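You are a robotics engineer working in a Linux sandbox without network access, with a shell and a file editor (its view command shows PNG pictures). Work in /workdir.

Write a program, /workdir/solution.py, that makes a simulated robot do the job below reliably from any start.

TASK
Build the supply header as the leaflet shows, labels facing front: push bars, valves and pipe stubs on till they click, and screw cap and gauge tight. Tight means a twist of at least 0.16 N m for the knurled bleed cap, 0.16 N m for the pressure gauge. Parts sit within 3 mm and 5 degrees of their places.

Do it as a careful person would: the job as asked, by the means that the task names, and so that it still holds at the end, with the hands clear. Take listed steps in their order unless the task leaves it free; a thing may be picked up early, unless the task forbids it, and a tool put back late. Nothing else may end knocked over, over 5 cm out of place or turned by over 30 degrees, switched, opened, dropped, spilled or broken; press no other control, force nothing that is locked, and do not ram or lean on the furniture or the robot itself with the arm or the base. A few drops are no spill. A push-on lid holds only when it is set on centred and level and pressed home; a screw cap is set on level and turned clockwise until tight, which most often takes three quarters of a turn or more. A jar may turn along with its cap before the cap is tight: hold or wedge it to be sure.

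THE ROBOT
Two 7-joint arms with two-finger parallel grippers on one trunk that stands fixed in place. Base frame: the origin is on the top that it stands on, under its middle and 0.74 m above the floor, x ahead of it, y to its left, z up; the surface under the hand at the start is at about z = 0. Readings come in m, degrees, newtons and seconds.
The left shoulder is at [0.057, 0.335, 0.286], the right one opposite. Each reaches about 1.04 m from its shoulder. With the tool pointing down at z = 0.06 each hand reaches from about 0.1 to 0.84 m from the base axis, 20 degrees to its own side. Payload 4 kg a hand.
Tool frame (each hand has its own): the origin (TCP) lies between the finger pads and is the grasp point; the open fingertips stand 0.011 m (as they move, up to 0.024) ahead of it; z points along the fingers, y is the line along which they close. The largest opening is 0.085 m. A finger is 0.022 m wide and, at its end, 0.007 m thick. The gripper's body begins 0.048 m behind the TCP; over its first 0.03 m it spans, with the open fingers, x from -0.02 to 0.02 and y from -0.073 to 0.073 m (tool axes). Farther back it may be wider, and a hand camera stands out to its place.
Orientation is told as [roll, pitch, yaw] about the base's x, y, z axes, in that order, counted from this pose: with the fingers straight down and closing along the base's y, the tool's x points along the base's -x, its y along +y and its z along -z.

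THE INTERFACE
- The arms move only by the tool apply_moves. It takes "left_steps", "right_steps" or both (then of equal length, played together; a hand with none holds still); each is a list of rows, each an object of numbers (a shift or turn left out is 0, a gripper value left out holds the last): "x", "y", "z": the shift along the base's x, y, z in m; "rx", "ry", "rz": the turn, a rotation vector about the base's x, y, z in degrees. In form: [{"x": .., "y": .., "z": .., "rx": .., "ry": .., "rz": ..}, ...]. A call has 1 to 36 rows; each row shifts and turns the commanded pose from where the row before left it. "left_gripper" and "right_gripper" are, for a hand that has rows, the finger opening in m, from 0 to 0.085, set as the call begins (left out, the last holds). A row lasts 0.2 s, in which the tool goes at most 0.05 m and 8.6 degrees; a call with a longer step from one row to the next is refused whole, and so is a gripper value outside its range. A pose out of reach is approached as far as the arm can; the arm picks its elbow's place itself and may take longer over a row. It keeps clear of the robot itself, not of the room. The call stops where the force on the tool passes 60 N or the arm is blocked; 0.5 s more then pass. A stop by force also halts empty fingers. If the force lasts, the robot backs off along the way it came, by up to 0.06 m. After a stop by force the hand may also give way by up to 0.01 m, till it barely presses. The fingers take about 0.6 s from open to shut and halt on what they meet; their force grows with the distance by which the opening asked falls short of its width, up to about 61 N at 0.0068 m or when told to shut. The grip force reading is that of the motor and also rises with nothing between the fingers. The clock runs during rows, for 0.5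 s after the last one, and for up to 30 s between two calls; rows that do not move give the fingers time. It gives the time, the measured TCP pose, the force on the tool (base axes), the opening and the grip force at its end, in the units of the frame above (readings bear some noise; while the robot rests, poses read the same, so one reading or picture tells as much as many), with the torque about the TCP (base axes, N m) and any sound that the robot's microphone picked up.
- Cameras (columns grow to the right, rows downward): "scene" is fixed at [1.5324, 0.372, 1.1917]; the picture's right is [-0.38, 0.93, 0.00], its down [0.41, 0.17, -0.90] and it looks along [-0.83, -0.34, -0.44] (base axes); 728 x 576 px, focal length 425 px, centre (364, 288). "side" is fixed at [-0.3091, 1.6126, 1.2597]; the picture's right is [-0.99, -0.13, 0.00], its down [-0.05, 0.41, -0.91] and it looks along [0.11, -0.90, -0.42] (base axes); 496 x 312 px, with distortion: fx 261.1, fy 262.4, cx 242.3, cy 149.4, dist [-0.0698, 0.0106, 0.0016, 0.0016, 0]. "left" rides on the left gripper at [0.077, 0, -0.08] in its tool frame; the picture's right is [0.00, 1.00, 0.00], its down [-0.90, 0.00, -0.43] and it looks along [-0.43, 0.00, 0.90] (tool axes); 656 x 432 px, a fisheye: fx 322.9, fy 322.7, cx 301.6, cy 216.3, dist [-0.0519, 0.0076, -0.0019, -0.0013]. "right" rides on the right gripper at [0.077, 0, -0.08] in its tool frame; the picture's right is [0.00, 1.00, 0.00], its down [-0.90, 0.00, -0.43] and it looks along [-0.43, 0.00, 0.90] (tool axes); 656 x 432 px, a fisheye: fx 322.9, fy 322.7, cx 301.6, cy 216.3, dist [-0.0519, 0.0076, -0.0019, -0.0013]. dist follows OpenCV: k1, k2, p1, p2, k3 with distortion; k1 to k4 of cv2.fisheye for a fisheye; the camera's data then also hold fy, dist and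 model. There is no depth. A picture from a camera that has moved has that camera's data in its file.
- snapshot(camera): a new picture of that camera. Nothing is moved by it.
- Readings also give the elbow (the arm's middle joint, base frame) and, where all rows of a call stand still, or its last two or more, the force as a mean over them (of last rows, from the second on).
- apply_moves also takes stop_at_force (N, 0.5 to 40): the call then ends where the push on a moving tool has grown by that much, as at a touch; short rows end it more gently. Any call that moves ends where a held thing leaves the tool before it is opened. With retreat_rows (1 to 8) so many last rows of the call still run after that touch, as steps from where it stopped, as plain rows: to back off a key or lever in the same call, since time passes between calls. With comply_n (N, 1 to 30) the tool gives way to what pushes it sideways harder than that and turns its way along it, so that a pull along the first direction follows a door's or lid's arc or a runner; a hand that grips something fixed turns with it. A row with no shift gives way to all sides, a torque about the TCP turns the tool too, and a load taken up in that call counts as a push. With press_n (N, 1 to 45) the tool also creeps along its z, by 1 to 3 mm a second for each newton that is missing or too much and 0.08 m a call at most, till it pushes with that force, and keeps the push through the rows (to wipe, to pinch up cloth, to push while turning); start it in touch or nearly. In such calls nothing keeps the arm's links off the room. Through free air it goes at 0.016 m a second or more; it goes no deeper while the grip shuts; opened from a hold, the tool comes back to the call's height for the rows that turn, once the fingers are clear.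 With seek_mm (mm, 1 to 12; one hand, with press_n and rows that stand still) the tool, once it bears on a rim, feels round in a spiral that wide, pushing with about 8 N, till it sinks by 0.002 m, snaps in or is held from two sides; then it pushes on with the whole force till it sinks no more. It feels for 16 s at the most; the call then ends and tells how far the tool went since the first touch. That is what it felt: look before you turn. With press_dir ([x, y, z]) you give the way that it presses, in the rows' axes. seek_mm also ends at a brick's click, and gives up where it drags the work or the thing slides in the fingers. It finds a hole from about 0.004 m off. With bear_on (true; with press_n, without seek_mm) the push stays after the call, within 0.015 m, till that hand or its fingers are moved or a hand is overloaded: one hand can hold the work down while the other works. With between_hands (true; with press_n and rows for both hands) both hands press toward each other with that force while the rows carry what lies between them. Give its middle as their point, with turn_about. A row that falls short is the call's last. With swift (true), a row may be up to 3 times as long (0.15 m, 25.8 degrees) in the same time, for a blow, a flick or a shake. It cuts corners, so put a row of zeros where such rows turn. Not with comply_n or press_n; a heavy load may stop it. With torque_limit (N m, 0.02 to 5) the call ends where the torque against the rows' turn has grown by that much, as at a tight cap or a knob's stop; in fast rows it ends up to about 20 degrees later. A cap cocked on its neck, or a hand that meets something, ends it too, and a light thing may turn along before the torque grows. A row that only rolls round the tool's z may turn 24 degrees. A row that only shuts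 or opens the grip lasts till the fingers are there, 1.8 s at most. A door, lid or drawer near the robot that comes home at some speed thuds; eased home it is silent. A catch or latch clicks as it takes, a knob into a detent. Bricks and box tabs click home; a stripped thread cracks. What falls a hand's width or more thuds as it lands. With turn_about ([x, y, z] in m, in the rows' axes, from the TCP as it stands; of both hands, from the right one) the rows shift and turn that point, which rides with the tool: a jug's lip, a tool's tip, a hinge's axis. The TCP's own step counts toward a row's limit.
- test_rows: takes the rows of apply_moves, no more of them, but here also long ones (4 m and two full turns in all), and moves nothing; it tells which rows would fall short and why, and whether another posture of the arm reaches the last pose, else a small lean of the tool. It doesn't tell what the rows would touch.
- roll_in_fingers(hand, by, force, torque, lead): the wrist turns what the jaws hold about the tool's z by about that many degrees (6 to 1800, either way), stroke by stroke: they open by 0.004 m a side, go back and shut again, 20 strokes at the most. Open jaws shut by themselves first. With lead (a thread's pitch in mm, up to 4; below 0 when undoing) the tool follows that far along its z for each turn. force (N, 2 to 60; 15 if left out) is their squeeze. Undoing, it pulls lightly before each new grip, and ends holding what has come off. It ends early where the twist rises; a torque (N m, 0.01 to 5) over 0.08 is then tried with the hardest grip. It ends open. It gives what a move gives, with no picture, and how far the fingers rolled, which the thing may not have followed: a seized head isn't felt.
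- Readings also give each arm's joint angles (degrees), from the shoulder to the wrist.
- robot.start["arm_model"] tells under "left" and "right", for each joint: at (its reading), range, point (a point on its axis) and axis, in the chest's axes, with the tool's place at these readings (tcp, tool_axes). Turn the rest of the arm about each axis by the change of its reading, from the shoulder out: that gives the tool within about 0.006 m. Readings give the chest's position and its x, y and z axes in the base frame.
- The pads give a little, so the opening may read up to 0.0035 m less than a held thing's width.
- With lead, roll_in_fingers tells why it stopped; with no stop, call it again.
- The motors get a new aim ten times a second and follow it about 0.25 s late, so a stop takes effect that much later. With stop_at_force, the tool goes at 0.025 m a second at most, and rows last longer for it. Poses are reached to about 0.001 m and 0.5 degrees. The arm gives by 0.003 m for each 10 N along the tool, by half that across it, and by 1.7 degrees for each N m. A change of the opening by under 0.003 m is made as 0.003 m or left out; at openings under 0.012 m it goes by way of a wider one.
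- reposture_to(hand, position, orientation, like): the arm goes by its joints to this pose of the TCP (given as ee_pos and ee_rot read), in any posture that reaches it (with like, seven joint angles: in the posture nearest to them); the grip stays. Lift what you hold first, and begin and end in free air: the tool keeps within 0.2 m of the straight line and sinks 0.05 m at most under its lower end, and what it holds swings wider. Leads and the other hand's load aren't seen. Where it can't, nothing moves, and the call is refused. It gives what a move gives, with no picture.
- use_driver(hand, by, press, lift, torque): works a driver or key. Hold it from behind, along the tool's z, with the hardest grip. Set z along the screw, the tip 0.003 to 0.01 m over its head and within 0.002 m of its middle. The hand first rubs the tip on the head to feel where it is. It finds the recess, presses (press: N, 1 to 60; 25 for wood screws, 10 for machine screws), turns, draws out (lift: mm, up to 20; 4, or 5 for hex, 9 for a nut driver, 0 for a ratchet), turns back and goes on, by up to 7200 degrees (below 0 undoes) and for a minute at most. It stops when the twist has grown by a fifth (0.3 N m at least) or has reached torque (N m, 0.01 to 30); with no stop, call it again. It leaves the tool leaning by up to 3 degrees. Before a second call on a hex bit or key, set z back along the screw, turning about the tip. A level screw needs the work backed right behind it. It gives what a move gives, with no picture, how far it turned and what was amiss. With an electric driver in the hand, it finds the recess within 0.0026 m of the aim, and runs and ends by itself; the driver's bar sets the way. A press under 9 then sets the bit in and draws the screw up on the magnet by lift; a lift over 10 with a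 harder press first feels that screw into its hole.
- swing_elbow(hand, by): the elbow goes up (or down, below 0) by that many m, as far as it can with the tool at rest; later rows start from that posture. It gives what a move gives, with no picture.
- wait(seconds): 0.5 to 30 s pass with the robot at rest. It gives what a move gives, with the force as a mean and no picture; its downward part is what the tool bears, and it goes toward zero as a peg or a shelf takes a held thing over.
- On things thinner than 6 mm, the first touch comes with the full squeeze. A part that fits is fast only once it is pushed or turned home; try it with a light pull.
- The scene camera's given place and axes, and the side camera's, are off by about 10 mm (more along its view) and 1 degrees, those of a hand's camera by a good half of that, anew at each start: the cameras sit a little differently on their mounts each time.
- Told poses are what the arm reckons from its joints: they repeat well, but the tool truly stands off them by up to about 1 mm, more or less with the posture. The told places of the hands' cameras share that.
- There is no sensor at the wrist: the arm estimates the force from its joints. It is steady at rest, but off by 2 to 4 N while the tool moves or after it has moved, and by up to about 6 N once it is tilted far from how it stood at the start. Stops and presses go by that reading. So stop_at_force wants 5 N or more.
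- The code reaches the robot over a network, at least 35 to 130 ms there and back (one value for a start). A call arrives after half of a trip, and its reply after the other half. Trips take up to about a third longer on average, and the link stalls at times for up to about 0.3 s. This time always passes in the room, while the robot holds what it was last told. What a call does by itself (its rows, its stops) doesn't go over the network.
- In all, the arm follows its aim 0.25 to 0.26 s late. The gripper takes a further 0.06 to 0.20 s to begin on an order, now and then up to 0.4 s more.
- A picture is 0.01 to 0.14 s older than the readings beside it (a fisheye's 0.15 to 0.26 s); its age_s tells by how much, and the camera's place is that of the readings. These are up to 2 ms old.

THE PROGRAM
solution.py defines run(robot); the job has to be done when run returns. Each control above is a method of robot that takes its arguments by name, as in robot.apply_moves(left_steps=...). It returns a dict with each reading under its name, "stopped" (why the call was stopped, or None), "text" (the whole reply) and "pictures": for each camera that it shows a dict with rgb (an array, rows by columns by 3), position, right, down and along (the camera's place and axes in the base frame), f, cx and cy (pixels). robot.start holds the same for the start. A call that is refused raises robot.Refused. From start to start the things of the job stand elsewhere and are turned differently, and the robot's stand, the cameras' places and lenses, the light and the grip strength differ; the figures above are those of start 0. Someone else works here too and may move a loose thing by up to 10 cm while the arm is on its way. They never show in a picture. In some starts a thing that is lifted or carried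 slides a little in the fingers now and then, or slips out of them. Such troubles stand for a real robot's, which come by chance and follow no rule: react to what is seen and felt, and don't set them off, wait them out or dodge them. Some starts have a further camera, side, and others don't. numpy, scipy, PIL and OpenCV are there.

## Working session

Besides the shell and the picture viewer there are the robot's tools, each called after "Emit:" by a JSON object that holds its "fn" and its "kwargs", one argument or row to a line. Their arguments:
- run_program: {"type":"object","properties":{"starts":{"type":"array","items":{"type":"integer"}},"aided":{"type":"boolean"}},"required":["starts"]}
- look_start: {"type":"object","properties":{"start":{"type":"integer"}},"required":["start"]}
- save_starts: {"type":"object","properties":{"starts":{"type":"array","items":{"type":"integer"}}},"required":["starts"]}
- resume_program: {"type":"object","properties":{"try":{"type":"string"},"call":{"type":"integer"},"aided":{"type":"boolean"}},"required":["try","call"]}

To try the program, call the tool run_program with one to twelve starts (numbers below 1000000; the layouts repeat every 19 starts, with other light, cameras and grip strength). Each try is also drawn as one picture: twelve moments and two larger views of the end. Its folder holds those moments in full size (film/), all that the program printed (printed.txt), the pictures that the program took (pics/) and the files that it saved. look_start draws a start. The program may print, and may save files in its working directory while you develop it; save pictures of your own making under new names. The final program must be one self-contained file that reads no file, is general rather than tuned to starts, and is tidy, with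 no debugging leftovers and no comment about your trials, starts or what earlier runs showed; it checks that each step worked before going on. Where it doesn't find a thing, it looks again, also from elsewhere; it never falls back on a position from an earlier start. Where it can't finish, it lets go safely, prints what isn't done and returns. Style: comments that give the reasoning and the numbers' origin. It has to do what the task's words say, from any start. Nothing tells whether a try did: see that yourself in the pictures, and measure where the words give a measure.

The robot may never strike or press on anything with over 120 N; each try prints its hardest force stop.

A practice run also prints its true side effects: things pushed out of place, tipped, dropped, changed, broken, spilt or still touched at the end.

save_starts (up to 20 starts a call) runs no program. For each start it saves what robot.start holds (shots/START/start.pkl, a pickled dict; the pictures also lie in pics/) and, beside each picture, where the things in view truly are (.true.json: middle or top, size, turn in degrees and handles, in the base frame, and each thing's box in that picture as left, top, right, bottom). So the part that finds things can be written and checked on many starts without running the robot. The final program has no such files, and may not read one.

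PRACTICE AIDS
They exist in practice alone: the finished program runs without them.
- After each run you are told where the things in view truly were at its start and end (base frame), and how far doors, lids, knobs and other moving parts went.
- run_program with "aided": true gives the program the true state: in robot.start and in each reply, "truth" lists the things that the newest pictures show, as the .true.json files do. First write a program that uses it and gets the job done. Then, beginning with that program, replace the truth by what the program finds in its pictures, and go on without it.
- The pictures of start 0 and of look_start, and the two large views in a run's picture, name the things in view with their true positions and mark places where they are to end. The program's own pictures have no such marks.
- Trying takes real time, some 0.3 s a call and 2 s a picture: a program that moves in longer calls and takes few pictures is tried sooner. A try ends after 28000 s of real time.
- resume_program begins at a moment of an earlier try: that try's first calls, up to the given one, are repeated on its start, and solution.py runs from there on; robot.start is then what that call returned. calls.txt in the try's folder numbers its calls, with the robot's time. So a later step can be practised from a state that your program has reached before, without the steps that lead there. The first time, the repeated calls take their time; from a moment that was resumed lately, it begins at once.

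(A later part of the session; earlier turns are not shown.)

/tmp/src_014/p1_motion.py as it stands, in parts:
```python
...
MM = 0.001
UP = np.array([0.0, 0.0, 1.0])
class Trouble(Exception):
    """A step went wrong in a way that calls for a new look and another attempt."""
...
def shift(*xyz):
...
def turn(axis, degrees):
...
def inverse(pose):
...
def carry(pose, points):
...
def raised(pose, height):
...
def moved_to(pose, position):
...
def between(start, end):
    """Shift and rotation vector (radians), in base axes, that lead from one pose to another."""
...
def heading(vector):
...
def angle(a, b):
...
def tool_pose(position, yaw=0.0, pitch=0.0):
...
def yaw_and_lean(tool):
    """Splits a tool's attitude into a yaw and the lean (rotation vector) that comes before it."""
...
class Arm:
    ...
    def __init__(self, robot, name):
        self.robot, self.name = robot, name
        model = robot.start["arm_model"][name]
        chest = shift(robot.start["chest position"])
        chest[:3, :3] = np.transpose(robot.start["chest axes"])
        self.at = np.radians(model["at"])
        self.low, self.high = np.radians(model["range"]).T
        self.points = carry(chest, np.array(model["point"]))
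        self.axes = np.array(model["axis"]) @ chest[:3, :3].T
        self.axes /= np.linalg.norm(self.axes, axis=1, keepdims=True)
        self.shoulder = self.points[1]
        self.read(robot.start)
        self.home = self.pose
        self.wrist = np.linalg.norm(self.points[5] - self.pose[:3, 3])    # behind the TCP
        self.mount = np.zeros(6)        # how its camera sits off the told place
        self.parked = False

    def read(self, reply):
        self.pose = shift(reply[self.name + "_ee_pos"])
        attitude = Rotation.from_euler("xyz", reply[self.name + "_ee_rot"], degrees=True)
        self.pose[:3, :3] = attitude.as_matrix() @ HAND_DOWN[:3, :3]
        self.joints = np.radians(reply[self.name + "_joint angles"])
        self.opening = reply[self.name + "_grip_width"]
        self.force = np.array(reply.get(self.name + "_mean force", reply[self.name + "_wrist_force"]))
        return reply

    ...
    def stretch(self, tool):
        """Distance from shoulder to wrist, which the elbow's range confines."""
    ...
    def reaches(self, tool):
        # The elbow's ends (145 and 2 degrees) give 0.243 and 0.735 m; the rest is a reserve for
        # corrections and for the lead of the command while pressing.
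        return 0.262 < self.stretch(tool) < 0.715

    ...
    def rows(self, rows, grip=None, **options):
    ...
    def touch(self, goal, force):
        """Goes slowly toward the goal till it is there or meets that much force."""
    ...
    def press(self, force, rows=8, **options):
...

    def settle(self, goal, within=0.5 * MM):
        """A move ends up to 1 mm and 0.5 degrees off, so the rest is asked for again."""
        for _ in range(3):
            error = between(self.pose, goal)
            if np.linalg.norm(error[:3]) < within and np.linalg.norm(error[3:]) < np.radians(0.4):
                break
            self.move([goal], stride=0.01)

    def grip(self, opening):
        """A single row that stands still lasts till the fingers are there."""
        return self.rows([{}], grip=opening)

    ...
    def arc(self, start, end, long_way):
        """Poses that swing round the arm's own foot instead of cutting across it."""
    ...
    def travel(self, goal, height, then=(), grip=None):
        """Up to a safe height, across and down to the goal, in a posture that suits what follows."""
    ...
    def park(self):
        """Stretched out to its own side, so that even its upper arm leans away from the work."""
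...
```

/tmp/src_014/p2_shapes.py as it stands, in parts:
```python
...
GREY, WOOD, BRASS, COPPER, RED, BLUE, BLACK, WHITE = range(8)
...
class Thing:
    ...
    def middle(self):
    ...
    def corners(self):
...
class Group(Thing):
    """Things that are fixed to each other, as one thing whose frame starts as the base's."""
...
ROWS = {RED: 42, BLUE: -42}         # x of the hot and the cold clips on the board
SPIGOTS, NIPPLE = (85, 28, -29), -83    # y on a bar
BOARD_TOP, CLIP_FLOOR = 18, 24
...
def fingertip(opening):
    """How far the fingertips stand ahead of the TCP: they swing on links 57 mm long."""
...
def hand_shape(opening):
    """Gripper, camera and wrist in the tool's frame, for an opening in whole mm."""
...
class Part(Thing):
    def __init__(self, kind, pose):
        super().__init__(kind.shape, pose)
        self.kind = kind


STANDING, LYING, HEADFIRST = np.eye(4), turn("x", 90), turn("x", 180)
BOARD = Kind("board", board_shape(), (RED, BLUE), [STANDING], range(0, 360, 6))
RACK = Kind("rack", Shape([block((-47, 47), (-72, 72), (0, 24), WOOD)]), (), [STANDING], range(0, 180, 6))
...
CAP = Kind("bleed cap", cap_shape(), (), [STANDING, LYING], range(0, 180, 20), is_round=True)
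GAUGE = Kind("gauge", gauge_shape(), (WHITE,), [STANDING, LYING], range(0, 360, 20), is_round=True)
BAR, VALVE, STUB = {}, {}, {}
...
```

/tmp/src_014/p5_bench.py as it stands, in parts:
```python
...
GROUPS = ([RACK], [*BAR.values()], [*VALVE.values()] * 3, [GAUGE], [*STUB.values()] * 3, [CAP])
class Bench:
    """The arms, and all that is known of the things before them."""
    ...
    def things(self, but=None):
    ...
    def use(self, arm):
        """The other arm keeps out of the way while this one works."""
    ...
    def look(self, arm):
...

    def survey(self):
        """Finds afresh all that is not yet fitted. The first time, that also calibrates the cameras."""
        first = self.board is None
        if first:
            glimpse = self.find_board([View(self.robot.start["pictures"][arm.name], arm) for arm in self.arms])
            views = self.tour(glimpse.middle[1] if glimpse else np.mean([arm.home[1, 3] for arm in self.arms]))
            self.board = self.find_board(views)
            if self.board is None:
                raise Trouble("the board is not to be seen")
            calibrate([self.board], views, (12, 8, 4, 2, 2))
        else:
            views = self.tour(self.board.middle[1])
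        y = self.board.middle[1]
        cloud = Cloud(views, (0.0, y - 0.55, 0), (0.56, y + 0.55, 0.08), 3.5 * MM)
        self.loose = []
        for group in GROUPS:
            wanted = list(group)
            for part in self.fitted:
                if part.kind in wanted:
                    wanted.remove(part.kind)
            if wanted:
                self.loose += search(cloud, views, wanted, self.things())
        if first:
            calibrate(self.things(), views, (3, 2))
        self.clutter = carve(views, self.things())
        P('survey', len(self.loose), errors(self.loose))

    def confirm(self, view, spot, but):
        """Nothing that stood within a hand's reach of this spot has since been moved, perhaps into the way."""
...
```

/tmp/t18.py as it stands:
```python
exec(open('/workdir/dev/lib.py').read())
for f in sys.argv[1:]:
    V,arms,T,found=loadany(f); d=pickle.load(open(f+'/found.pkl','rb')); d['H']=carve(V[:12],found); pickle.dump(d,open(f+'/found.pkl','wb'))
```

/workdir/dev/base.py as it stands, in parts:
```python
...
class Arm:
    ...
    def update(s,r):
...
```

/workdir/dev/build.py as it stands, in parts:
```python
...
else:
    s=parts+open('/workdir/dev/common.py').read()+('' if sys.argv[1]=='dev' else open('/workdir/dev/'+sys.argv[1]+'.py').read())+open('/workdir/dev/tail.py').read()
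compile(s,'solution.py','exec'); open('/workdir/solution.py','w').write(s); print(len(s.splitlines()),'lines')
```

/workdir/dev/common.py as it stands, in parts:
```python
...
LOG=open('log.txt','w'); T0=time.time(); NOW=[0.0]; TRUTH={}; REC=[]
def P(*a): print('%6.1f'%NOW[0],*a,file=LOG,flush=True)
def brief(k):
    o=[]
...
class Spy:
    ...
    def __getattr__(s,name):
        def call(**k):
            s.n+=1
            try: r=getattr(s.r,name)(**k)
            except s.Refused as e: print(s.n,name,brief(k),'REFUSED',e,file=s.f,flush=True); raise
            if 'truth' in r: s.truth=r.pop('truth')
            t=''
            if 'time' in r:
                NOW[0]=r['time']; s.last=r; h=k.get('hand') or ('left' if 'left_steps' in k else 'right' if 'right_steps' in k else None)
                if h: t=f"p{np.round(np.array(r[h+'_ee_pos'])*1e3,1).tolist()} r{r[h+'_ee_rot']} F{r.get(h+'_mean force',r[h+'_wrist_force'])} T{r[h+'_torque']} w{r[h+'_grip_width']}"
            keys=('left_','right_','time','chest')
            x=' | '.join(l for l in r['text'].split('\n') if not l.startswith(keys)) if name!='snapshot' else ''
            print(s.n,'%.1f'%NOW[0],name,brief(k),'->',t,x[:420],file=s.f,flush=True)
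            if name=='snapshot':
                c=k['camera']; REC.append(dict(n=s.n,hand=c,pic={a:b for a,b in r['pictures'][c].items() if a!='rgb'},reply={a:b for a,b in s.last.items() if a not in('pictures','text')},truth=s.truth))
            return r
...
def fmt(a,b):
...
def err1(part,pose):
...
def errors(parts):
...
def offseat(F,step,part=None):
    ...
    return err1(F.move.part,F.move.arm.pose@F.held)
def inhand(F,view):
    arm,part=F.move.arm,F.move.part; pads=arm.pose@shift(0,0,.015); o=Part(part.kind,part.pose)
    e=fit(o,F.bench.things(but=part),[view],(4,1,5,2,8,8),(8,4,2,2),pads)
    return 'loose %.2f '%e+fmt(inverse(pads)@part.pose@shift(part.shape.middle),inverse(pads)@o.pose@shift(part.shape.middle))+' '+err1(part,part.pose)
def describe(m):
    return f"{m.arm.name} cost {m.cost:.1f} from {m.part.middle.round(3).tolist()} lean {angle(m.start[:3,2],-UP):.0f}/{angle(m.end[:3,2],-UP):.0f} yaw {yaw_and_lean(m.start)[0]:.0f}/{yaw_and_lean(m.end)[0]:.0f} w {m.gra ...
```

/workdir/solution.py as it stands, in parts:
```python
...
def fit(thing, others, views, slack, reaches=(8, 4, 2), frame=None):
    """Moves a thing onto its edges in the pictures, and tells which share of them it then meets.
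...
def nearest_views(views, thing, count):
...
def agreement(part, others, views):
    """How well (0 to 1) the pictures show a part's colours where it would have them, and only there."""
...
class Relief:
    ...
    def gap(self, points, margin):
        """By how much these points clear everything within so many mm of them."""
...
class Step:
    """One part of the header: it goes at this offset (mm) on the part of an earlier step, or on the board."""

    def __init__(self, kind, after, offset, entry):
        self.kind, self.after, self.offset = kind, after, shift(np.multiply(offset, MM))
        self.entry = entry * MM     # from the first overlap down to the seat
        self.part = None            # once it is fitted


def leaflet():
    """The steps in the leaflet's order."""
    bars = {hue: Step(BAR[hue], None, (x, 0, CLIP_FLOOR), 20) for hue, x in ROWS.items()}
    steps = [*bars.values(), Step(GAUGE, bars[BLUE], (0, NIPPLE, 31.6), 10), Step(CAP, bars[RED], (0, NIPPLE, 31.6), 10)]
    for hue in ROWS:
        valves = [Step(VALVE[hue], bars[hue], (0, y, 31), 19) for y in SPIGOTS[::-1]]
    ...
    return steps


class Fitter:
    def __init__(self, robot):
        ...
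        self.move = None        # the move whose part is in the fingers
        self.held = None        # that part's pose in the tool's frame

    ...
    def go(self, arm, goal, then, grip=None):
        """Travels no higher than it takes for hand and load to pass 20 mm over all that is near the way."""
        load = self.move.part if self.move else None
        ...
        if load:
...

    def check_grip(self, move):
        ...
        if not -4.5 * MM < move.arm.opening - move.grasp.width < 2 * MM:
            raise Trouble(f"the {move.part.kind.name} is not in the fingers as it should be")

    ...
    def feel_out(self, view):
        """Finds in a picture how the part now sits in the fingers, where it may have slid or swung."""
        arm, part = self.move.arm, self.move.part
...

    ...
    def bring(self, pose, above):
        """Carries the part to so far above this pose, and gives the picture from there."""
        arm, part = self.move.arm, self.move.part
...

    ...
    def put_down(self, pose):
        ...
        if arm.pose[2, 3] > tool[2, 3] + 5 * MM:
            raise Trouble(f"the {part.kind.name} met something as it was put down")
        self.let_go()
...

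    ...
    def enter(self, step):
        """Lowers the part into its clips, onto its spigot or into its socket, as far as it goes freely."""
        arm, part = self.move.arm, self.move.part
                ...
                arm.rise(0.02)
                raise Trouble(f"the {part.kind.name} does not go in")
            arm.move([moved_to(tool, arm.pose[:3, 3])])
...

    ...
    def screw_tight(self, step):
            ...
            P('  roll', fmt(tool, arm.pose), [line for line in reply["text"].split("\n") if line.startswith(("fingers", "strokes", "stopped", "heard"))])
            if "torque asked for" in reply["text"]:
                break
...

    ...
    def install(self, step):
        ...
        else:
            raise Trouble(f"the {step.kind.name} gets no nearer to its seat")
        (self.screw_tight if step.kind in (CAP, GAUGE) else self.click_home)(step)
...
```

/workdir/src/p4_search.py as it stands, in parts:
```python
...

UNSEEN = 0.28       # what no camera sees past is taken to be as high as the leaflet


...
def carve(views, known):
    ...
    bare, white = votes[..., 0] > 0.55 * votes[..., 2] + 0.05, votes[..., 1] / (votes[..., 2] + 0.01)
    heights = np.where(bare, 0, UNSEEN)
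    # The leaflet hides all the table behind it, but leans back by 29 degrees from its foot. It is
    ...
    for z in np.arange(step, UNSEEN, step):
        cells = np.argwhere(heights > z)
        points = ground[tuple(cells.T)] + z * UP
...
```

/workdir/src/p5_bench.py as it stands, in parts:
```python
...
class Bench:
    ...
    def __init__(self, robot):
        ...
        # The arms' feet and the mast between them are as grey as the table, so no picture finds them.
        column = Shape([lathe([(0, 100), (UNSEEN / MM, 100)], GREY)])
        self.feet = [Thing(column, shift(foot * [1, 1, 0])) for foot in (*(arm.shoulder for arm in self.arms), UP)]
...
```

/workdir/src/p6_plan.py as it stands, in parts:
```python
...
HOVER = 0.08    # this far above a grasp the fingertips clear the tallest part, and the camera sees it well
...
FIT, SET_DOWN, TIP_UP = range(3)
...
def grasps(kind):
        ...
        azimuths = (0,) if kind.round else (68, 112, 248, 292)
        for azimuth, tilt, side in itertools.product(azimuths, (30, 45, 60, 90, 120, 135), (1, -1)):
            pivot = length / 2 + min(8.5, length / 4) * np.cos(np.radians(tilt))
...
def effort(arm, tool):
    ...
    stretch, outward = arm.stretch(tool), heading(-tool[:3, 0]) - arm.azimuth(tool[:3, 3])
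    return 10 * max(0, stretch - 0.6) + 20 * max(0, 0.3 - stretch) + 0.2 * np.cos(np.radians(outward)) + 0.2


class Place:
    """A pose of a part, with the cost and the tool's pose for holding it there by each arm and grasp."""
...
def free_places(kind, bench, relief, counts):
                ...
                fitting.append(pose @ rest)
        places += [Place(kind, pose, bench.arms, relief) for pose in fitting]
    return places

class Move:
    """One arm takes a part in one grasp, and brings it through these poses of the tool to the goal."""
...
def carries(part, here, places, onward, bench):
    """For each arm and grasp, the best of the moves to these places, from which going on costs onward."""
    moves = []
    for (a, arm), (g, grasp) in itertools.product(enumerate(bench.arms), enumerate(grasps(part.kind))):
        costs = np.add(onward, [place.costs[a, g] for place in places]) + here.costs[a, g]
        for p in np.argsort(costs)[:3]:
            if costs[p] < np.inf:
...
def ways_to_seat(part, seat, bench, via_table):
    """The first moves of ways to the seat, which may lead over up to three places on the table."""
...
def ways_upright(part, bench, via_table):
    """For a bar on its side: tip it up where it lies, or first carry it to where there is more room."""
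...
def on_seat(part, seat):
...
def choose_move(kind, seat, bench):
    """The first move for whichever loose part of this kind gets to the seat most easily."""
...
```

View /tmp/a.png

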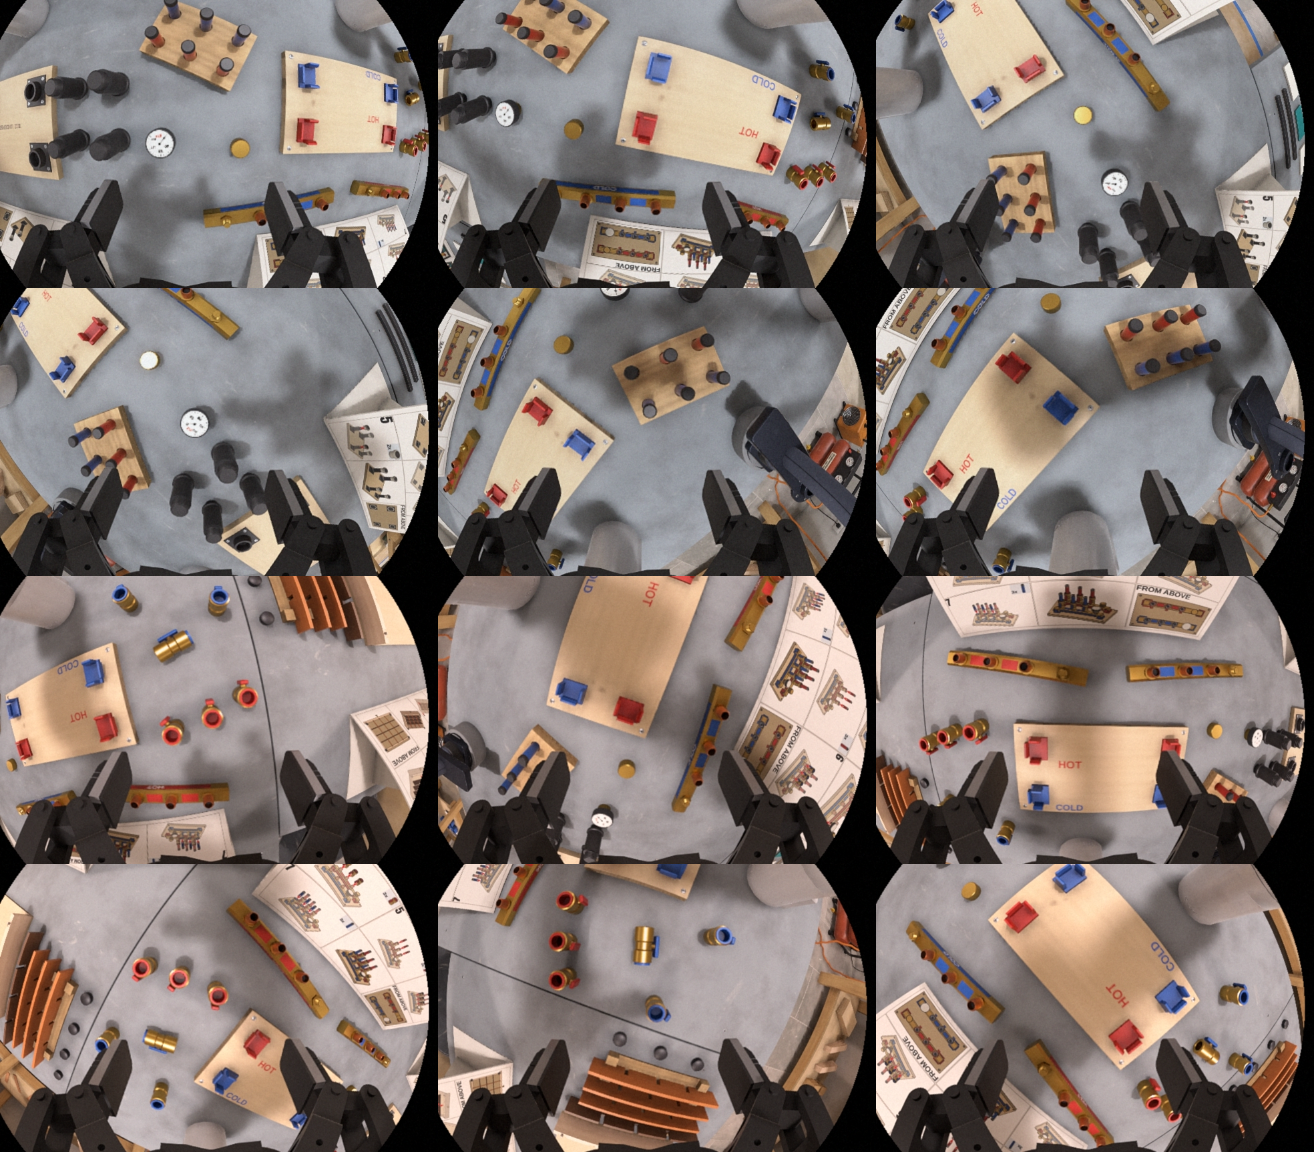

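```bash
cd /workdir; export OMP_NUM_THREADS=1 OPENBLAS_NUM_THREADS=1; python3 - <<'E'
s=open('src/p4_search.py').read()
s=s.replace("""UNSEEN = 0.28       # what no camera sees past is taken to be as high as the leaflet
""","""TALLEST = 0.28      # the leaflet's height
UNSEEN = 0.15       # anything else that no camera sees past; the neighbours' kits are 0.11 m high at most
""")
old=s[s.index("    heights = np.where(bare, 0, UNSEEN)"):s.index("        cells = np.argwhere(heights > z)")]
new='''    # A leaflet hides all the table behind it, but leans back by 29 degrees from its foot. It is white
    # but for its prints, which a closing by 25 cells (0.2 m) takes in.
    leaflet = ndimage.maximum_filter(ndimage.grey_closing(ndimage.uniform_filter(white, 9), (9, 25)) > 0.12, 9)
    heights, rise = np.zeros(bare.shape), np.zeros(bare.shape[1])
    for row in range(len(bare)):
        rise = np.where(bare[row], 0, rise + step / np.tan(np.radians(29)))
        heights[row] = np.where(leaflet[row], np.minimum(rise, TALLEST), UNSEEN * ~bare[row])
    for z in np.arange(step, TALLEST, step):
'''
s=s.replace(old,new)
open('src/p4_search.py','w').write(s)
s=open('src/p5_bench.py').read()
s=s.replace("(UNSEEN / MM, 100)","(TALLEST / MM, 100)")
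open('src/p5_bench.py','w').write(s)
s=open('src/p1_motion.py').read()
s=s.replace("return 0.262 < self.stretch(tool) < 0.715","return 0.253 < self.stretch(tool) < 0.715")
open('src/p1_motion.py','w').write(s)
s=open('src/p6_plan.py').read()
s=s.replace("(30, 45, 60, 90, 120, 135), (1, -1)","range(30, 136, 15), (1, -1)")
s=s.replace("""    return 10 * max(0, stretch - 0.6) + 20 * max(0, 0.3 - stretch) + 0.2 * np.cos(np.radians(outward)) + 0.2
""","""    return np.interp(stretch, (0.25, 0.265, 0.3, 0.6, 0.72), (4, 0.9, 0.2, 0.2, 1.4)) + 0.2 * np.cos(np.radians(outward))
""")
open('src/p6_plan.py','w').write(s)
E
(python3 /tmp/t18.py runs/013_start11[4-9] & python3 /tmp/t18.py runs/013_start12[0-4]; wait); python3 /tmp/t13.py runs/013_start122 runs/013_start117 runs/013_start116 runs/013_start120 runs/013_start124 runs/013_start114;  (python3 /tmp/t16.py runs/013_start11[4-9] & python3 /tmp/t16.py runs/013_start12[0-4]; wait)
```

```text
114 0.3 20 bL2/15 bR1 gR0 cR1 vL3t17 vL2t21 vL2t17 sL1 sL1/10 sL2/20 vL6/15t33 vL6/15t33 vL20/15t27/15->[41,54,1] vL13/45t29/45->[45,2,3] vL3/15t22 sR1/10 sR1/10 sR2/20
115 0.4 6 bL2 bR3/15 gR1 cL2 vL2t17 vL3t17 vL1t17 sL1/10 sL2/10 sL2/20 vL6/15t33 vL3/15t22 vL3/15t22 sR2/10 sR3/20 sL4/30
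120 0.1 30 bL7/0->[41,42,1] bL1/32/45=TIP>[43,45,3] bL0 bL1 gL1 cL1 vL3/15t18 vL10/30t31/30->[43,-6,3] vR1t17 vL2t17 sL1 sL1 sL0 vR6t33 vL3/15t22 vL7/30t34 sL0 sL0 sL1
116 0.4 8 bL11/0->[31,74,1] bL4/32/33=TIP>[30,76,3] bL1 bR2/15 gR1 cL2 vL2t17 vL2t17 vL1t17 sL1 sL1/10 sL1/10 vL6/15t38 vL2/15t22 vL2/15t22 sL1/10 sL2/20 sL2/20
117 0.3 13 bL2/15 bR1 gR0 cR1 vL2t17 vL2t17 vL2t17 sL1 sL1 sL0 vL5/15t33 vL7/30t20 vL14/30t28/60->[45,60,3] vL2/15t22 sR1/10 sR1/10 sL2/10
118 0.3 5 bL3/15 bR1 gR1 cR1 vL2t21 vL2t21 vL3t21 sL1 sL2/10 sL3/20 vL6/15t33 vL3/15t22 vL3/15t22 sR1/10 sR1/10 sL2/10
119 0.4 4 bL2 bR2/15 gR1 cL2 vL2t21 vL2t17 vL1t17 sL1 sL1/10 sL1/10 vL6/15t33 vL2/15t22 vL5/15t33 sL1/10 sL1/10 sL2/20
121 0.3 36 bL2/15 bR1 gR0 cR5 vL2t17 vL2t21 vL2t17 sL1 sL0 sL1/10 vL6/15t33 vR15/30t28/60->[41,6,3] vR2t17 vL21t27/0->[33,60,1] vL13/45t29/45->[45,32,3] vL2/15t22 sR1/10 sR1/10 sL2/10
122 0.1 16 bL0 bL1 gL1 cL1 vL2t17 vL2t17 vL18t27/0->[37,38,1] vL11/45t29/45->[41,-22,3] vR1t17 sL1 sL1 sL0 vL7/15t33 vL3/15t22 vR4/15t22 sL1 sL0 sL1
123 0.4 16 bL1 bR2/15 gR1 cL2 vL2t17 vL1t17 vL3t17 sL1 sL1 sL1/10 vL6/15t33 vL2/15t22 vL21/30t26/30->[41,28,1] vL13/45t29/45->[43,58,3] vL2/15t22 sL1/10 sL1/10 sL1/10
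124 0.1 4 bL1 bL5/20/45=TIP>[40,-5,3] bL1 gR1 cR1 vL2t17 vL1t17 vL2t17 sL1 sL0 sL1 vR6/15t33 vR3/15t22 vR5t17 sL1 sL0 sL1
```

View /tmp/a.png

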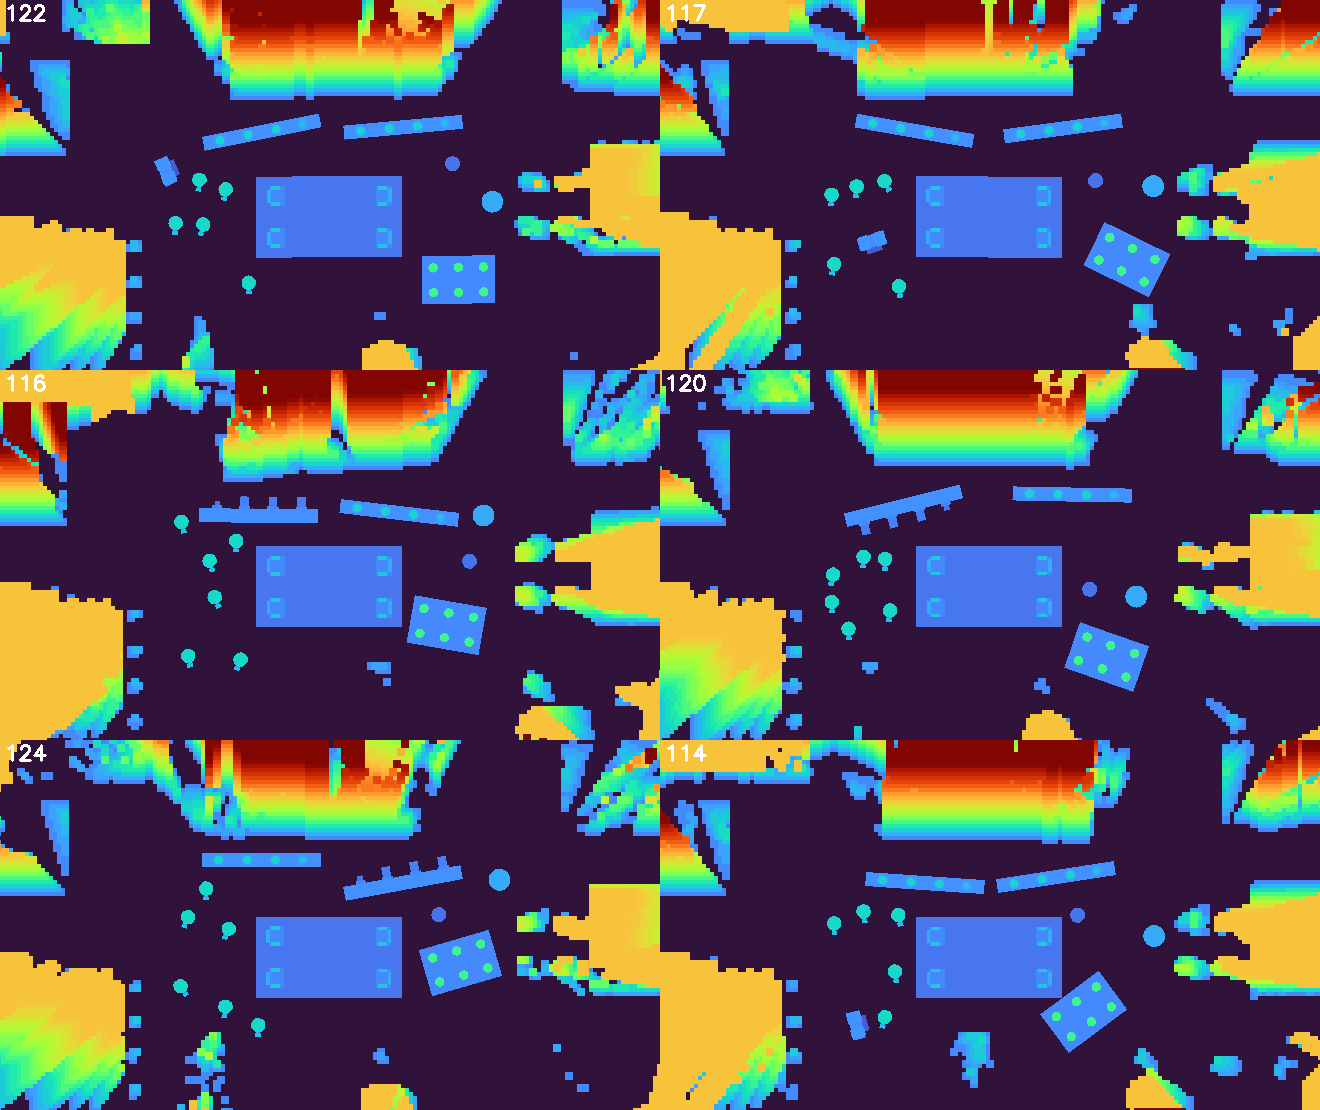

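```bash
cd /workdir; export OMP_NUM_THREADS=1 OPENBLAS_NUM_THREADS=1; cat > src/p7_work.py <<'E'


# ----------------------------------------------------------------------------------------------
# The work
# ----------------------------------------------------------------------------------------------

SCREWED = (CAP, GAUGE)
TIGHT = 0.35        # N m: twice what is asked, since the wrist's own estimate is off by up to 0.15
PITCH = 1.7         # mm: cap and gauge sink by 5 mm in three turns


class Step:
    """One part of the header: it goes at this offset (mm) on the part of an earlier step, or on the board."""

    def __init__(self, kind, after, offset, entry):
        self.kind, self.after, self.offset = kind, after, shift(np.multiply(offset, MM))
        self.entry = entry * MM     # from the first overlap down to the seat
        self.part = None            # once it is fitted


def leaflet():
    """The steps in the leaflet's order."""
    bars = {hue: Step(BAR[hue], None, (x, 0, CLIP_FLOOR), 20) for hue, x in ROWS.items()}
    steps = [*bars.values(), Step(GAUGE, bars[BLUE], (0, NIPPLE, 31.6), 10), Step(CAP, bars[RED], (0, NIPPLE, 31.6), 10)]
    for hue in ROWS:
        # The valve beside the nipple comes first, while there is still room on its other side.
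        valves = [Step(VALVE[hue], bars[hue], (0, y, 31), 19) for y in SPIGOTS[::-1]]
        steps += valves + [Step(STUB[hue], valve, (0, 0, 34.6), 19.4) for valve in valves]
    return steps


class Fitter:
    """Carries out the moves, and checks each by what is seen, felt and heard."""

    def __init__(self, robot):
        self.robot, self.bench = robot, Bench(robot)
        self.move = None        # the move whose part is in the fingers
        self.held = None        # that part's pose in the tool's frame
        self.lifted = False

    # ---- carrying

    def go(self, arm, goal, then, grip=None):
        """Travels no higher than it takes for hand and load to pass 20 mm over all that is near the way."""
        load = self.move.part if self.move else None
        relief, points = self.bench.relief(but=load), hand_shape(85).skin
        if load:
            points = np.vstack([points, carry(self.held, load.shape.skin)])
        path = [arm.pose] + arm.arc(arm.pose, goal, False) + arm.arc(arm.pose, goal, True)
        height = max(pose[2, 3] - relief.gap(carry(pose, points), 36) for pose in path) + 8 * MM
        arm.travel(goal, height, then, grip)

    def check_grip(self, move):
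        # The pads give by up to 3.5 mm.
        if not -4.5 * MM < move.arm.opening - move.grasp.width < 2 * MM:
            raise Trouble(f"the {move.part.kind.name} is not in the fingers as it should be")

    def close_on(self, move, tool):
        move.arm.move([raised(tool, 0.04)], stride=0.02)
        if move.arm.touch(tool, 10)["stopped"]:
            raise Trouble(f"the fingers met something on the way down to the {move.part.kind.name}")
        move.arm.grip(0)
        self.check_grip(move)

    def take(self, move):
        """Closes the fingers on the part, unless it is so far off that the move has to be planned anew."""
        arm, part, start = move.arm, move.part, move.tools[0]
        self.bench.use(arm)
        self.go(arm, raised(start, HOVER), move.tools if move.how == TIP_UP else [start], grip=move.grasp.opening)
        view = self.bench.look(arm)
        P(note(self, 'take', part))
        self.bench.confirm(view, part.middle, but=part)
        self.bench.locate(part, view)
        tool = part.pose @ inverse(move.origin) @ start
        change = between(start, tool)
        if np.linalg.norm(change[:3]) > 4 * MM or np.linalg.norm(change[3:]) > np.radians(6):
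            return False
        self.close_on(move, tool)
        P('  grip', fmt(tool, arm.pose), round(1e3 * (arm.opening - move.grasp.width), 1))
        self.move, self.held, self.lifted, move.origin = move, inverse(arm.pose) @ part.pose, False, part.pose
        # Closing has centred the part between the pads.
        self.held[1, 3] = (inverse(tool) @ part.pose)[1, 3]
        return True

    def feel_out(self, view):
        """Finds in a picture how the part now sits in the fingers, where it may have slid or swung."""
        arm, part = self.move.arm, self.move.part
        part.pose = arm.pose @ self.held
        P(note(self, 'hand', part))
        P('  hand', inhand(self, view))

    def tool_for(self, pose, planned):
        """The tool's pose that has the held part at this pose; a round part is turned as planned."""
        if self.move.part.kind.round:
            pose = pose @ turn("z", heading((inverse(pose) @ planned)[:3, 1]) - heading(self.held[1, :3]))
        return pose @ inverse(self.held)

    def bring(self, pose, planned, above):
        """Carries the part to so far above this pose, and gives the picture from there."""
        arm, part = self.move.arm, self.move.part
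        self.lifted = True
        arm.rise(0.03)
        tool = self.tool_for(pose, planned)
        self.go(arm, raised(tool, above), [tool])
        view = self.bench.look(arm)
        self.check_grip(self.move)
        self.feel_out(view)
        return view

    def lower(self, tool, force):
        """Goes down to this pose or till it meets that force, and tells how far above the pose it ends.

        A move ends up to 1 mm and 0.5 degrees off. What that comes to at the part's foot is made good
        on the way, by shifting alone: small turns only trade one joint's stiction for another's.
        """
        arm, foot = self.move.arm, self.held[:3, 3]
        arm.touch(shift(carry(tool, foot) - carry(arm.pose, foot)) @ arm.pose, force)
        return arm.pose[2, 3] - tool[2, 3]

    def let_go(self):
        move, self.move = self.move, None
        move.arm.grip(move.grasp.opening)
        move.arm.rise(HOVER)

    def put_down(self, pose, planned):
        arm, part = self.move.arm, self.move.part
        self.bench.confirm(self.bring(pose, planned, 0.03), pose[:3, 3], but=part)
        tool = self.tool_for(pose, planned)
        arm.move([raised(tool, 0.012)], stride=0.015)
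        if self.lower(raised(tool, -2 * MM), 7) > 0.012:
            raise Trouble(f"the {part.kind.name} met something as it was put down")
        P('  down', fmt(tool, arm.pose), arm.force)
        part.pose, part.measured = pose, False
        self.let_go()

    def tip_up(self):
        move = self.move
        offset = move.arm.pose @ inverse(move.tools[0])
        move.arm.move([offset @ tool for tool in move.tools[1:]])
        P('  tipped', move.arm.force, move.arm.opening, glance(self, move))
        move.part.pose, move.part.measured = moved_to(move.goal, carry(offset, move.goal[:3, 3])), False
        move.part.pose[2, 3] = move.goal[2, 3]
        self.let_go()

    # ---- fitting

    def seat(self, step):
        return (step.after.part if step.after else self.bench.board).pose @ step.offset

    def enter(self, step):
        """Lowers the part into its clips, onto its spigot or into its socket, as far as it goes freely."""
        arm, part, planned = self.move.arm, self.move.part, self.move.tools[-1]
        self.bench.sight_header(self.bring(self.seat(step), planned, step.entry + 0.025), but=part)
        tool = self.tool_for(self.seat(step), planned)
        arm.move([raised(tool, step.entry + 0.013)], stride=0.01)
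        self.lower(raised(tool, step.entry + 3 * MM), 7)
        P('  above', fmt(tool, arm.pose), offseat(self, step))
        arm.clicked = False
        self.lower(raised(tool, -MM), 7)
        P('  touch', fmt(tool, arm.pose), arm.force)
        # Stopped within 2.5 mm of the first overlap, it stands on a rim and has to feel its way in.
        if arm.pose[2, 3] - tool[2, 3] > step.entry - 2.5 * MM:
            arm.press(10, rows=4, seek_mm=3)
            P('  SEEK', fmt(tool, arm.pose), arm.force)
            self.check_grip(self.move)
            if arm.pose[2, 3] - tool[2, 3] > step.entry - 2.5 * MM:
                raise Trouble(f"the {part.kind.name} does not go in")
            arm.move([moved_to(tool, arm.pose[:3, 3])])
        self.check_grip(self.move)
        self.lifted = False

    def is_fast(self):
        """A light pull, well over the heaviest part's 4 N."""
        arm, pose = self.move.arm, self.move.arm.pose
        fast = arm.touch(raised(pose, 0.012), 9)["stopped"]
        arm.touch(pose, 7)
        self.check_grip(self.move)
        return bool(fast)

    def click_home(self, step):
        move, arm = self.move, self.move.arm
        was_fast = on_seat(move.part, self.seat(step)) and self.is_fast()
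        if not was_fast:
            self.enter(step)
        seated = self.tool_for(self.seat(step), arm.pose)
        # From 25 to 40 N on, by the grip's strength, the fingers slide down the part instead.
        for force in (32, 40):
            if not arm.clicked and arm.pose[2, 3] > seated[2, 3] - 4 * MM:
                arm.press(force)
                P('  press', force, arm.clicked, fmt(seated, arm.pose), arm.force)
        move.part.pose = self.seat(step)
        self.let_go()
        if not arm.clicked:
            self.push_on_top(arm, move.part)
        if not (arm.clicked or was_fast):
            raise Trouble(f"the {step.kind.name} did not click")

    def push_on_top(self, arm, part):
        """With shut fingertips, which can't slide; on a bar they fit between the middle spigots."""
        top = part.pose[2, 3] + (26 * MM if part.kind in BAR.values() else part.shape.corners[:, 2].max())
        tool = tool_pose([*part.pose[:2, 3], top + fingertip(0)], yaw_and_lean(arm.pose)[0])
        if arm.reaches(tool):
            arm.grip(0)
            self.go(arm, raised(tool, 0.04), [tool])
            arm.touch(raised(tool, -MM), 7)
            arm.press(45, rows=15)
            P('  TOP', arm.clicked, fmt(tool, arm.pose), arm.force)
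            arm.rise(0.04)

    def roll(self, arm, degrees):
        """Screws on, stroke by stroke, and tells whether that ended at the torque."""
        reply = arm.read(self.robot.roll_in_fingers(hand=arm.name, by=degrees, force=20, torque=TIGHT,
                                                    lead=PITCH * np.sign(degrees)))
        P('  roll', round(1e3 * arm.pose[2, 3], 1), [line for line in reply["text"].split("\n") if line.startswith(("fingers", "strokes", "stopped", "heard"))])
        return "torque asked for" in reply["text"]

    def screw_tight(self, step):
        arm, part = self.move.arm, self.move.part
        if on_seat(part, self.seat(step)) and self.is_fast():
            # An earlier attempt has left it cocked or loose, so it comes off first.
            self.roll(arm, -1800)
            arm.grip(0)
        self.enter(step)
        arm.press(6, rows=4)
        # One call ends after some two and a half turns, and it takes about three.
        tight = any(self.roll(arm, 1800) for _ in range(4))
        part.pose = self.seat(step)
        self.let_go()
        if not tight:
            raise Trouble(f"the {step.kind.name} does not get tight")

    def inspect(self, step, move):
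        """Checks in a picture that the part is down on its seat, and turns a valve's handle to the front."""
        arm, part = move.arm, move.part
        valve = part if step.kind in VALVE.values() else step.after.part if step.kind in STUB.values() else None
        for _ in range(3):
            view = self.bench.look(arm)
            P(note(self, 'inspect', part))
            self.bench.sight_header(view, but=part)
            part.pose = self.seat(step)
            colours, height, _ = self.bench.measure(part, view)
            P('  inspect', round(colours, 2), round(height * 1e3, 1), offseat(self, step, part))
            # Heights are measured to about 2 mm; a part that has not gone home stands 5 mm high or more.
            if colours < 0.5 or height > 4 * MM:
                raise Trouble(f"the {step.kind.name} is not down on its seat")
            yaw = self.bench.measure(valve, view)[2] if valve else 0
            P('  yaw', round(yaw, 1), errors([valve])) if valve else 0
            # Half of the 5 degrees allowed; the measurement is good to about one.
            if abs(yaw) < 2.5:
                return
            tool = moved_to(move.tools[-1], carry(part.pose @ inverse(move.goal), move.tools[-1][:3, 3]))
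            arm.grip(move.grasp.opening)
            self.go(arm, raised(tool, HOVER), [tool])
            self.close_on(move, tool)
            arm.move([valve.pose @ turn("z", -yaw) @ inverse(valve.pose) @ arm.pose])
            P('  TWISTED')
            arm.grip(move.grasp.opening)
            arm.rise(HOVER)

    def install(self, step):
        # The longest way has three moves before the fitting one, and each may have to be planned twice.
        for _ in range(8):
            move = choose_move(step.kind, self.seat(step), self.bench)
            P(step.kind.name, describe(move))
            if not self.take(move):
                continue
            if move.how == SET_DOWN:
                self.put_down(move.goal, move.tools[-1])
            elif move.how == TIP_UP:
                self.tip_up()
            else:
                (self.screw_tight if step.kind in SCREWED else self.click_home)(step)
                self.inspect(step, move)
                self.bench.loose.remove(move.part)
                self.bench.fitted.append(move.part)
                step.part = move.part
                return
        raise Trouble(f"the {step.kind.name} gets no nearer to its seat")

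    # ---- trouble

    def recover(self):
        """Leaves both hands empty and clear; a part that is still held goes back to where it came from."""
        move = self.move
        if move and self.lifted:
            move.arm.read(self.robot.wait(seconds=0.5))
            if move.arm.opening > move.grasp.width / 2:
                try:
                    self.put_down(move.origin, move.tools[0])
                except Trouble:
                    # Not from a height, then: down till it bears on whatever is there.
                    move.arm.touch(raised(move.arm.pose, -min(move.arm.pose[2, 3] - move.tools[0][2, 3], 0.17)), 7)
        self.move = None
        for arm in self.bench.arms:
            if arm.pose[2, 3] < 0.2:
                arm.grip(min(arm.opening + 12 * MM, 0.06))
                arm.rows([{"z": 0.015}] * 4)

    def build(self, steps):
        """Any trouble is met by a new look at everything; a step gets five attempts."""
        seen, attempts = False, 0
        while any(step.part is None for step in steps):
            due = [step for step in steps if step.part is None]
            try:
                if not seen:
                    self.bench.survey(lambda: [(step.kind, self.seat(step)) for step in due[:1 + (due[0].after is None)]
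                                               if step.after is None or step.after.part])
                    seen = True
                # The bars are one step of the leaflet. One that stands goes first, which makes room for the other.
                upright = [part.kind for part in self.bench.loose if part.pose[2, 2] > 0.9]
                self.install(next((step for step in due if step.after is None and step.kind in upright), due[0]))
                attempts = 0
            except (Trouble, self.robot.Refused) as trouble:
                P('TROUBLE', trouble)
                seen, attempts = False, attempts + 1
                self.recover()
                if attempts == 5:
                    raise Trouble(trouble) from None


def run(robot):
    fitter, steps = Fitter(robot), leaflet()
    try:
        fitter.build(steps)
    except (Trouble, robot.Refused) as trouble:
        print(f"Stopped: {trouble}. Not fitted:", ", ".join(step.kind.name for step in steps if step.part is None))
    for arm in fitter.bench.arms:
        try:
            arm.park()
        except Trouble as trouble:
            print(f"Not parked: {trouble}")
E
python3 - <<'E'
s=open('src/p1_motion.py').read()
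a=s.index("    def settle(self"); b=s.index("    def grip(self")
s=s[:a]+s[b:]
s=s.replace("""        self.shoulder = self.points[1]
        self.read(robot.start)
""","""        self.shoulder = self.points[1]
        self.clicked = False            # since this was last reset
        self.read(robot.start)
""")
s=s.replace("""        self.force = np.array(reply.get(self.name + "_mean force", reply[self.name + "_wrist_force"]))
""","""        self.clicked |= any(line.startswith("heard") and "snap" in line for line in reply.get("text", "").split("\\n"))
        P(setattr(self, 'force', np.array(reply.get(self.name + "_mean force", reply[self.name + "_wrist_force"]))))
""")
open('src/p1_motion.py','w').write(s)

s=open('src/p2_shapes.py').read()
s=s.replace("""        self.kind = kind


STANDING""","""        self.kind = kind
        self.measured = True    # not so once it has been set down


STANDING""")
open('src/p2_shapes.py','w').write(s)

s=open('src/p5_bench.py').read()
s=s.replace('''    def survey(self):
        """Finds afresh all that is not yet fitted. The first time, that also calibrates the cameras."""
''','''    def survey(self, seats):
        """Finds afresh all that is not yet fitted. The first time, that also calibrates the cameras.

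        An attempt that failed may have left a part on one of the seats (kinds and poses) that are due.
        """
''')
s=s.replace('''        self.loose = []
        for group in GROUPS:
            wanted = list(group)
            for part in self.fitted:
''','''        self.loose = []
        for kind, seat in [] if first else seats():
            part, near = Part(kind, raised(seat, 5 * MM)), nearest_views(views, Part(kind, seat), 6)
            edges = fit(part, self.things(), near, (1, 1, 8, 1, 1, 5 * (kind in VALVE.values())), (14, 8, 4, 2))
            P('  perched?', kind.name, round(edges, 2), round(agreement(part, self.things(), near), 2))
            if edges > 0.4 and agreement(part, self.things(), near) > 0.6:
                self.loose.append(part)
        for group in GROUPS:
            wanted = list(group)
            for part in self.fitted + self.loose:
''')
s+='''
    def locate(self, part, view):
        """Fits a loose part in a picture from above it; one that was set down may have rocked or turned."""
        others, upright, tries = self.things(but=part), part.pose[2, 2] > 0.9, []
        nudges = [(0, 0, 0)]
        if not part.measured:
            nudges = itertools.product((0, -7, 7), (0, -7, 7), (0, -22, 22) if part.kind in VALVE.values() else (0,))
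        for x, y, yaw in nudges:
            other = Part(part.kind, shift(part.middle + [x * MM, y * MM, 0]) @ turn("z", yaw) @ shift(-part.middle) @ part.pose)
            edges = fit(other, others, [view], (3, 3, 0.3, 0, 0, 0 if part.kind.round and upright else 4), (10, 5, 2))
            tries.append((edges, agreement(other, others, [view]), other.pose))
        edges, colours, pose = max(tries, key=lambda entry: entry[0] * entry[1] ** 2)
        P('  locate', round(edges, 2), round(colours, 2), fmt(part.pose, pose), errors([Part(part.kind, pose)]))
        # A part that is there rates over 0.5 in both, the bare table under 0.3.
        if edges < 0.35 or colours < 0.5:
            raise Trouble(f"the {part.kind.name} is no longer where it was")
        part.pose, part.measured = pose, True

    def sight_header(self, view, but):
        """Shifts the header to where this picture has it, which takes up the arm's own error there."""
        header = [self.board] + self.fitted
        whole = Group(header)
        edges = fit(whole, self.loose, [view], (1.5, 1.5, 1, 0.05, 0.05, 0.2), (5, 2, 2), frame=shift(but.pose[:3, 3]))
        P('  header', round(edges, 2), fmt(shift(but.pose[:3, 3]), whole.pose @ shift(but.pose[:3, 3])))
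        for thing in header:
            thing.pose = whole.pose @ thing.pose

    def measure(self, part, view):
        """How well a seated part's colours agree, how far above its pose it stands, and by how much it is turned."""
        others, other = self.things(but=part), Part(part.kind, part.pose)
        fit(other, others, [view], (0.2, 0.2, 4, 0, 0, 8 * (part.kind in VALVE.values())), (10, 5, 2), frame=part.pose)
        error = inverse(part.pose) @ other.pose
        return agreement(other, others, [view]), error[2, 3], heading(error[:3, 0])
'''
open('src/p5_bench.py','w').write(s)

s=open('src/p6_plan.py').read()
s=s.replace('''        costs = np.add(onward, [place.costs[a, g] for place in places]) + here.costs[a, g]
''','''        costs = onward + [place.costs[a, g] for place in places] + here.costs[a, g]
''')
s=s.replace('''    moves = []
    for (a, arm), (g, grasp) in''','''    # Of two places the nearer is better, as a part may slip on the way.
    moves, onward = [], np.add(onward, [2 * np.linalg.norm((place.pose - part.pose)[:2, 3]) * (not place.is_seat)
                                        for place in places])
    for (a, arm), (g, grasp) in''')
s=s.replace('''        places += [Place(kind, pose, bench.arms, relief) for pose in fitting]
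''','''        for pose in fitting:
            places.append(Place(kind, pose, bench.arms, relief))
            places[-1].costs += sum(relief.gap(carry(raised(pose, 0.014), kind.shape.skin), margin) < 0
                                    for margin in (20, 36))
''')
open('src/p6_plan.py','w').write(s)

s=open('dev/common.py').read()
s=s.replace("def P(*a): print('%6.1f'%NOW[0],*a,file=LOG,flush=True)","def P(*a):\n    if a[0] is not None: print('%6.1f'%NOW[0],*a,file=LOG,flush=True)")
s=s[:s.index("def inhand(")]+'''def inhand(F,view):
    arm,part=F.move.arm,F.move.part; pads=arm.pose@shift(0,0,.015); o=Part(part.kind,part.pose); others=F.bench.things(but=part)
    c=agreement(part,others,[view]); e=fit(o,others,[view],(.3,.3,5,.3,8,1),(8,4,2,2),pads)
    return 'col %.2f loose %.2f '%(c,e)+fmt(inverse(pads)@part.pose@shift(part.shape.middle),inverse(pads)@o.pose@shift(part.shape.middle))+' '+err1(part,part.pose)
def glance(F,m):
    F.bench.look(m.arm); m.part.pose=m.arm.pose@F.held; return err1(m.part,m.part.pose)
def note(F,tag,part):
    B=F.bench; T=B.things()
    REC[-1].update(tag=tag,things=[(t.kind.name,t.pose.copy()) for t in T],index=T.index(part),nfitted=len(B.fitted),held=None if F.held is None else F.held.copy(),mount={a.name:a.mount for a in B.arms},grey={a.name:a.grey for a in B.arms})
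def describe(m):
    a,b=m.tools[0],m.tools[-1]
    return f"{m.arm.name} cost {m.cost:.1f} from {m.part.middle.round(3).tolist()} lean {angle(a[:3,2],-UP):.0f}/{angle(b[:3,2],-UP):.0f} yaw {yaw_and_lean(a)[0]:.0f}/{yaw_and_lean(b)[0]:.0f} w {m.grasp.width*1e3:.0f} tip {carry(m.grasp.pose,np.array([0,0,.024]))[2]*1e3:.0f} "+('seat' if m.how==FIT else f"{'TIP' if m.how==TIP_UP else 'to'} {m.goal[:3,3].round(2).tolist()} up {m.goal[2,2]:.0f}")
'''
s=s.replace("if 'truth' in r: s.truth=r.pop('truth')","if 'truth' in r: s.truth=r.pop('truth')\n            if s.n%40==0: pickle.dump(REC,open('rec.pkl','wb'))")
open('dev/common.py','w').write(s)
E
cat > dev/m_erect.py <<'E'
def run(robot):
    F,steps=Fitter(robot),leaflet(); B=F.bench
    B.survey(lambda: [])
    b=B.board.pose
    for part in [p for p in B.loose if p.kind is not RACK and p.pose[2,2]<.5]:
        hue=part.kind.marks[-1]; seat=b@shift(ROWS[hue]*MM,0,.024) if part.kind in BAR.values() else b@shift(ROWS[hue]*MM,.028,.055)
        try:
            for i in range(7):
                for via in (False,True):
                    moves=ways_upright(part,B,via) if part.kind in BAR.values() and part.pose[2,2]<.5 else ways_to_seat(part,seat,B,via)
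                    m=next(filter(Move.possible,sorted(moves,key=lambda m:m.cost)[:40]),None)
                    if m and (via or m.cost<12): break
                if not m: P('NO MOVE'); break
                P(part.kind.name,describe(m))
                if not F.take(m): continue
                if m.how==SET_DOWN: F.put_down(m.goal,m.tools[-1])
                elif m.how==TIP_UP: F.tip_up()
                else: F.put_down(m.origin,m.tools[0]); break
        except Trouble as t:
            P('TROUBLE',t); F.recover(); break
    for a in B.arms: a.park()
E
python3 dev/build.py m_erect; python3 -m pyflakes solution.py 2>/dev/null | head; python3 /tmp/t16.py runs/013_start116 runs/013_start114
```

```text
1817 lines
116 0.4 7 bL12/0->[31,74,1] bL4/32/33=TIP>[30,76,3] bL1 bR2/15 gR1 cL2 vL2t17 vL2t17 vL1t17 sL1 sL1/10 sL1/10 vL6/15t38 vL2/15t22 vL2/15t22 sL1/10 sL2/20 sL2/20
114 0.3 17 bL2/15 bR1 gR0 cR1 vL3t17 vL2t21 vL2t17 sL1 sL1/10 sL2/20 vL6/15t33 vL6/15t33 vL21/15t27/15->[41,54,1] vL13/45t29/45->[41,54,3] vL2/15t22 sR1/10 sR1/10 sR2/20
```

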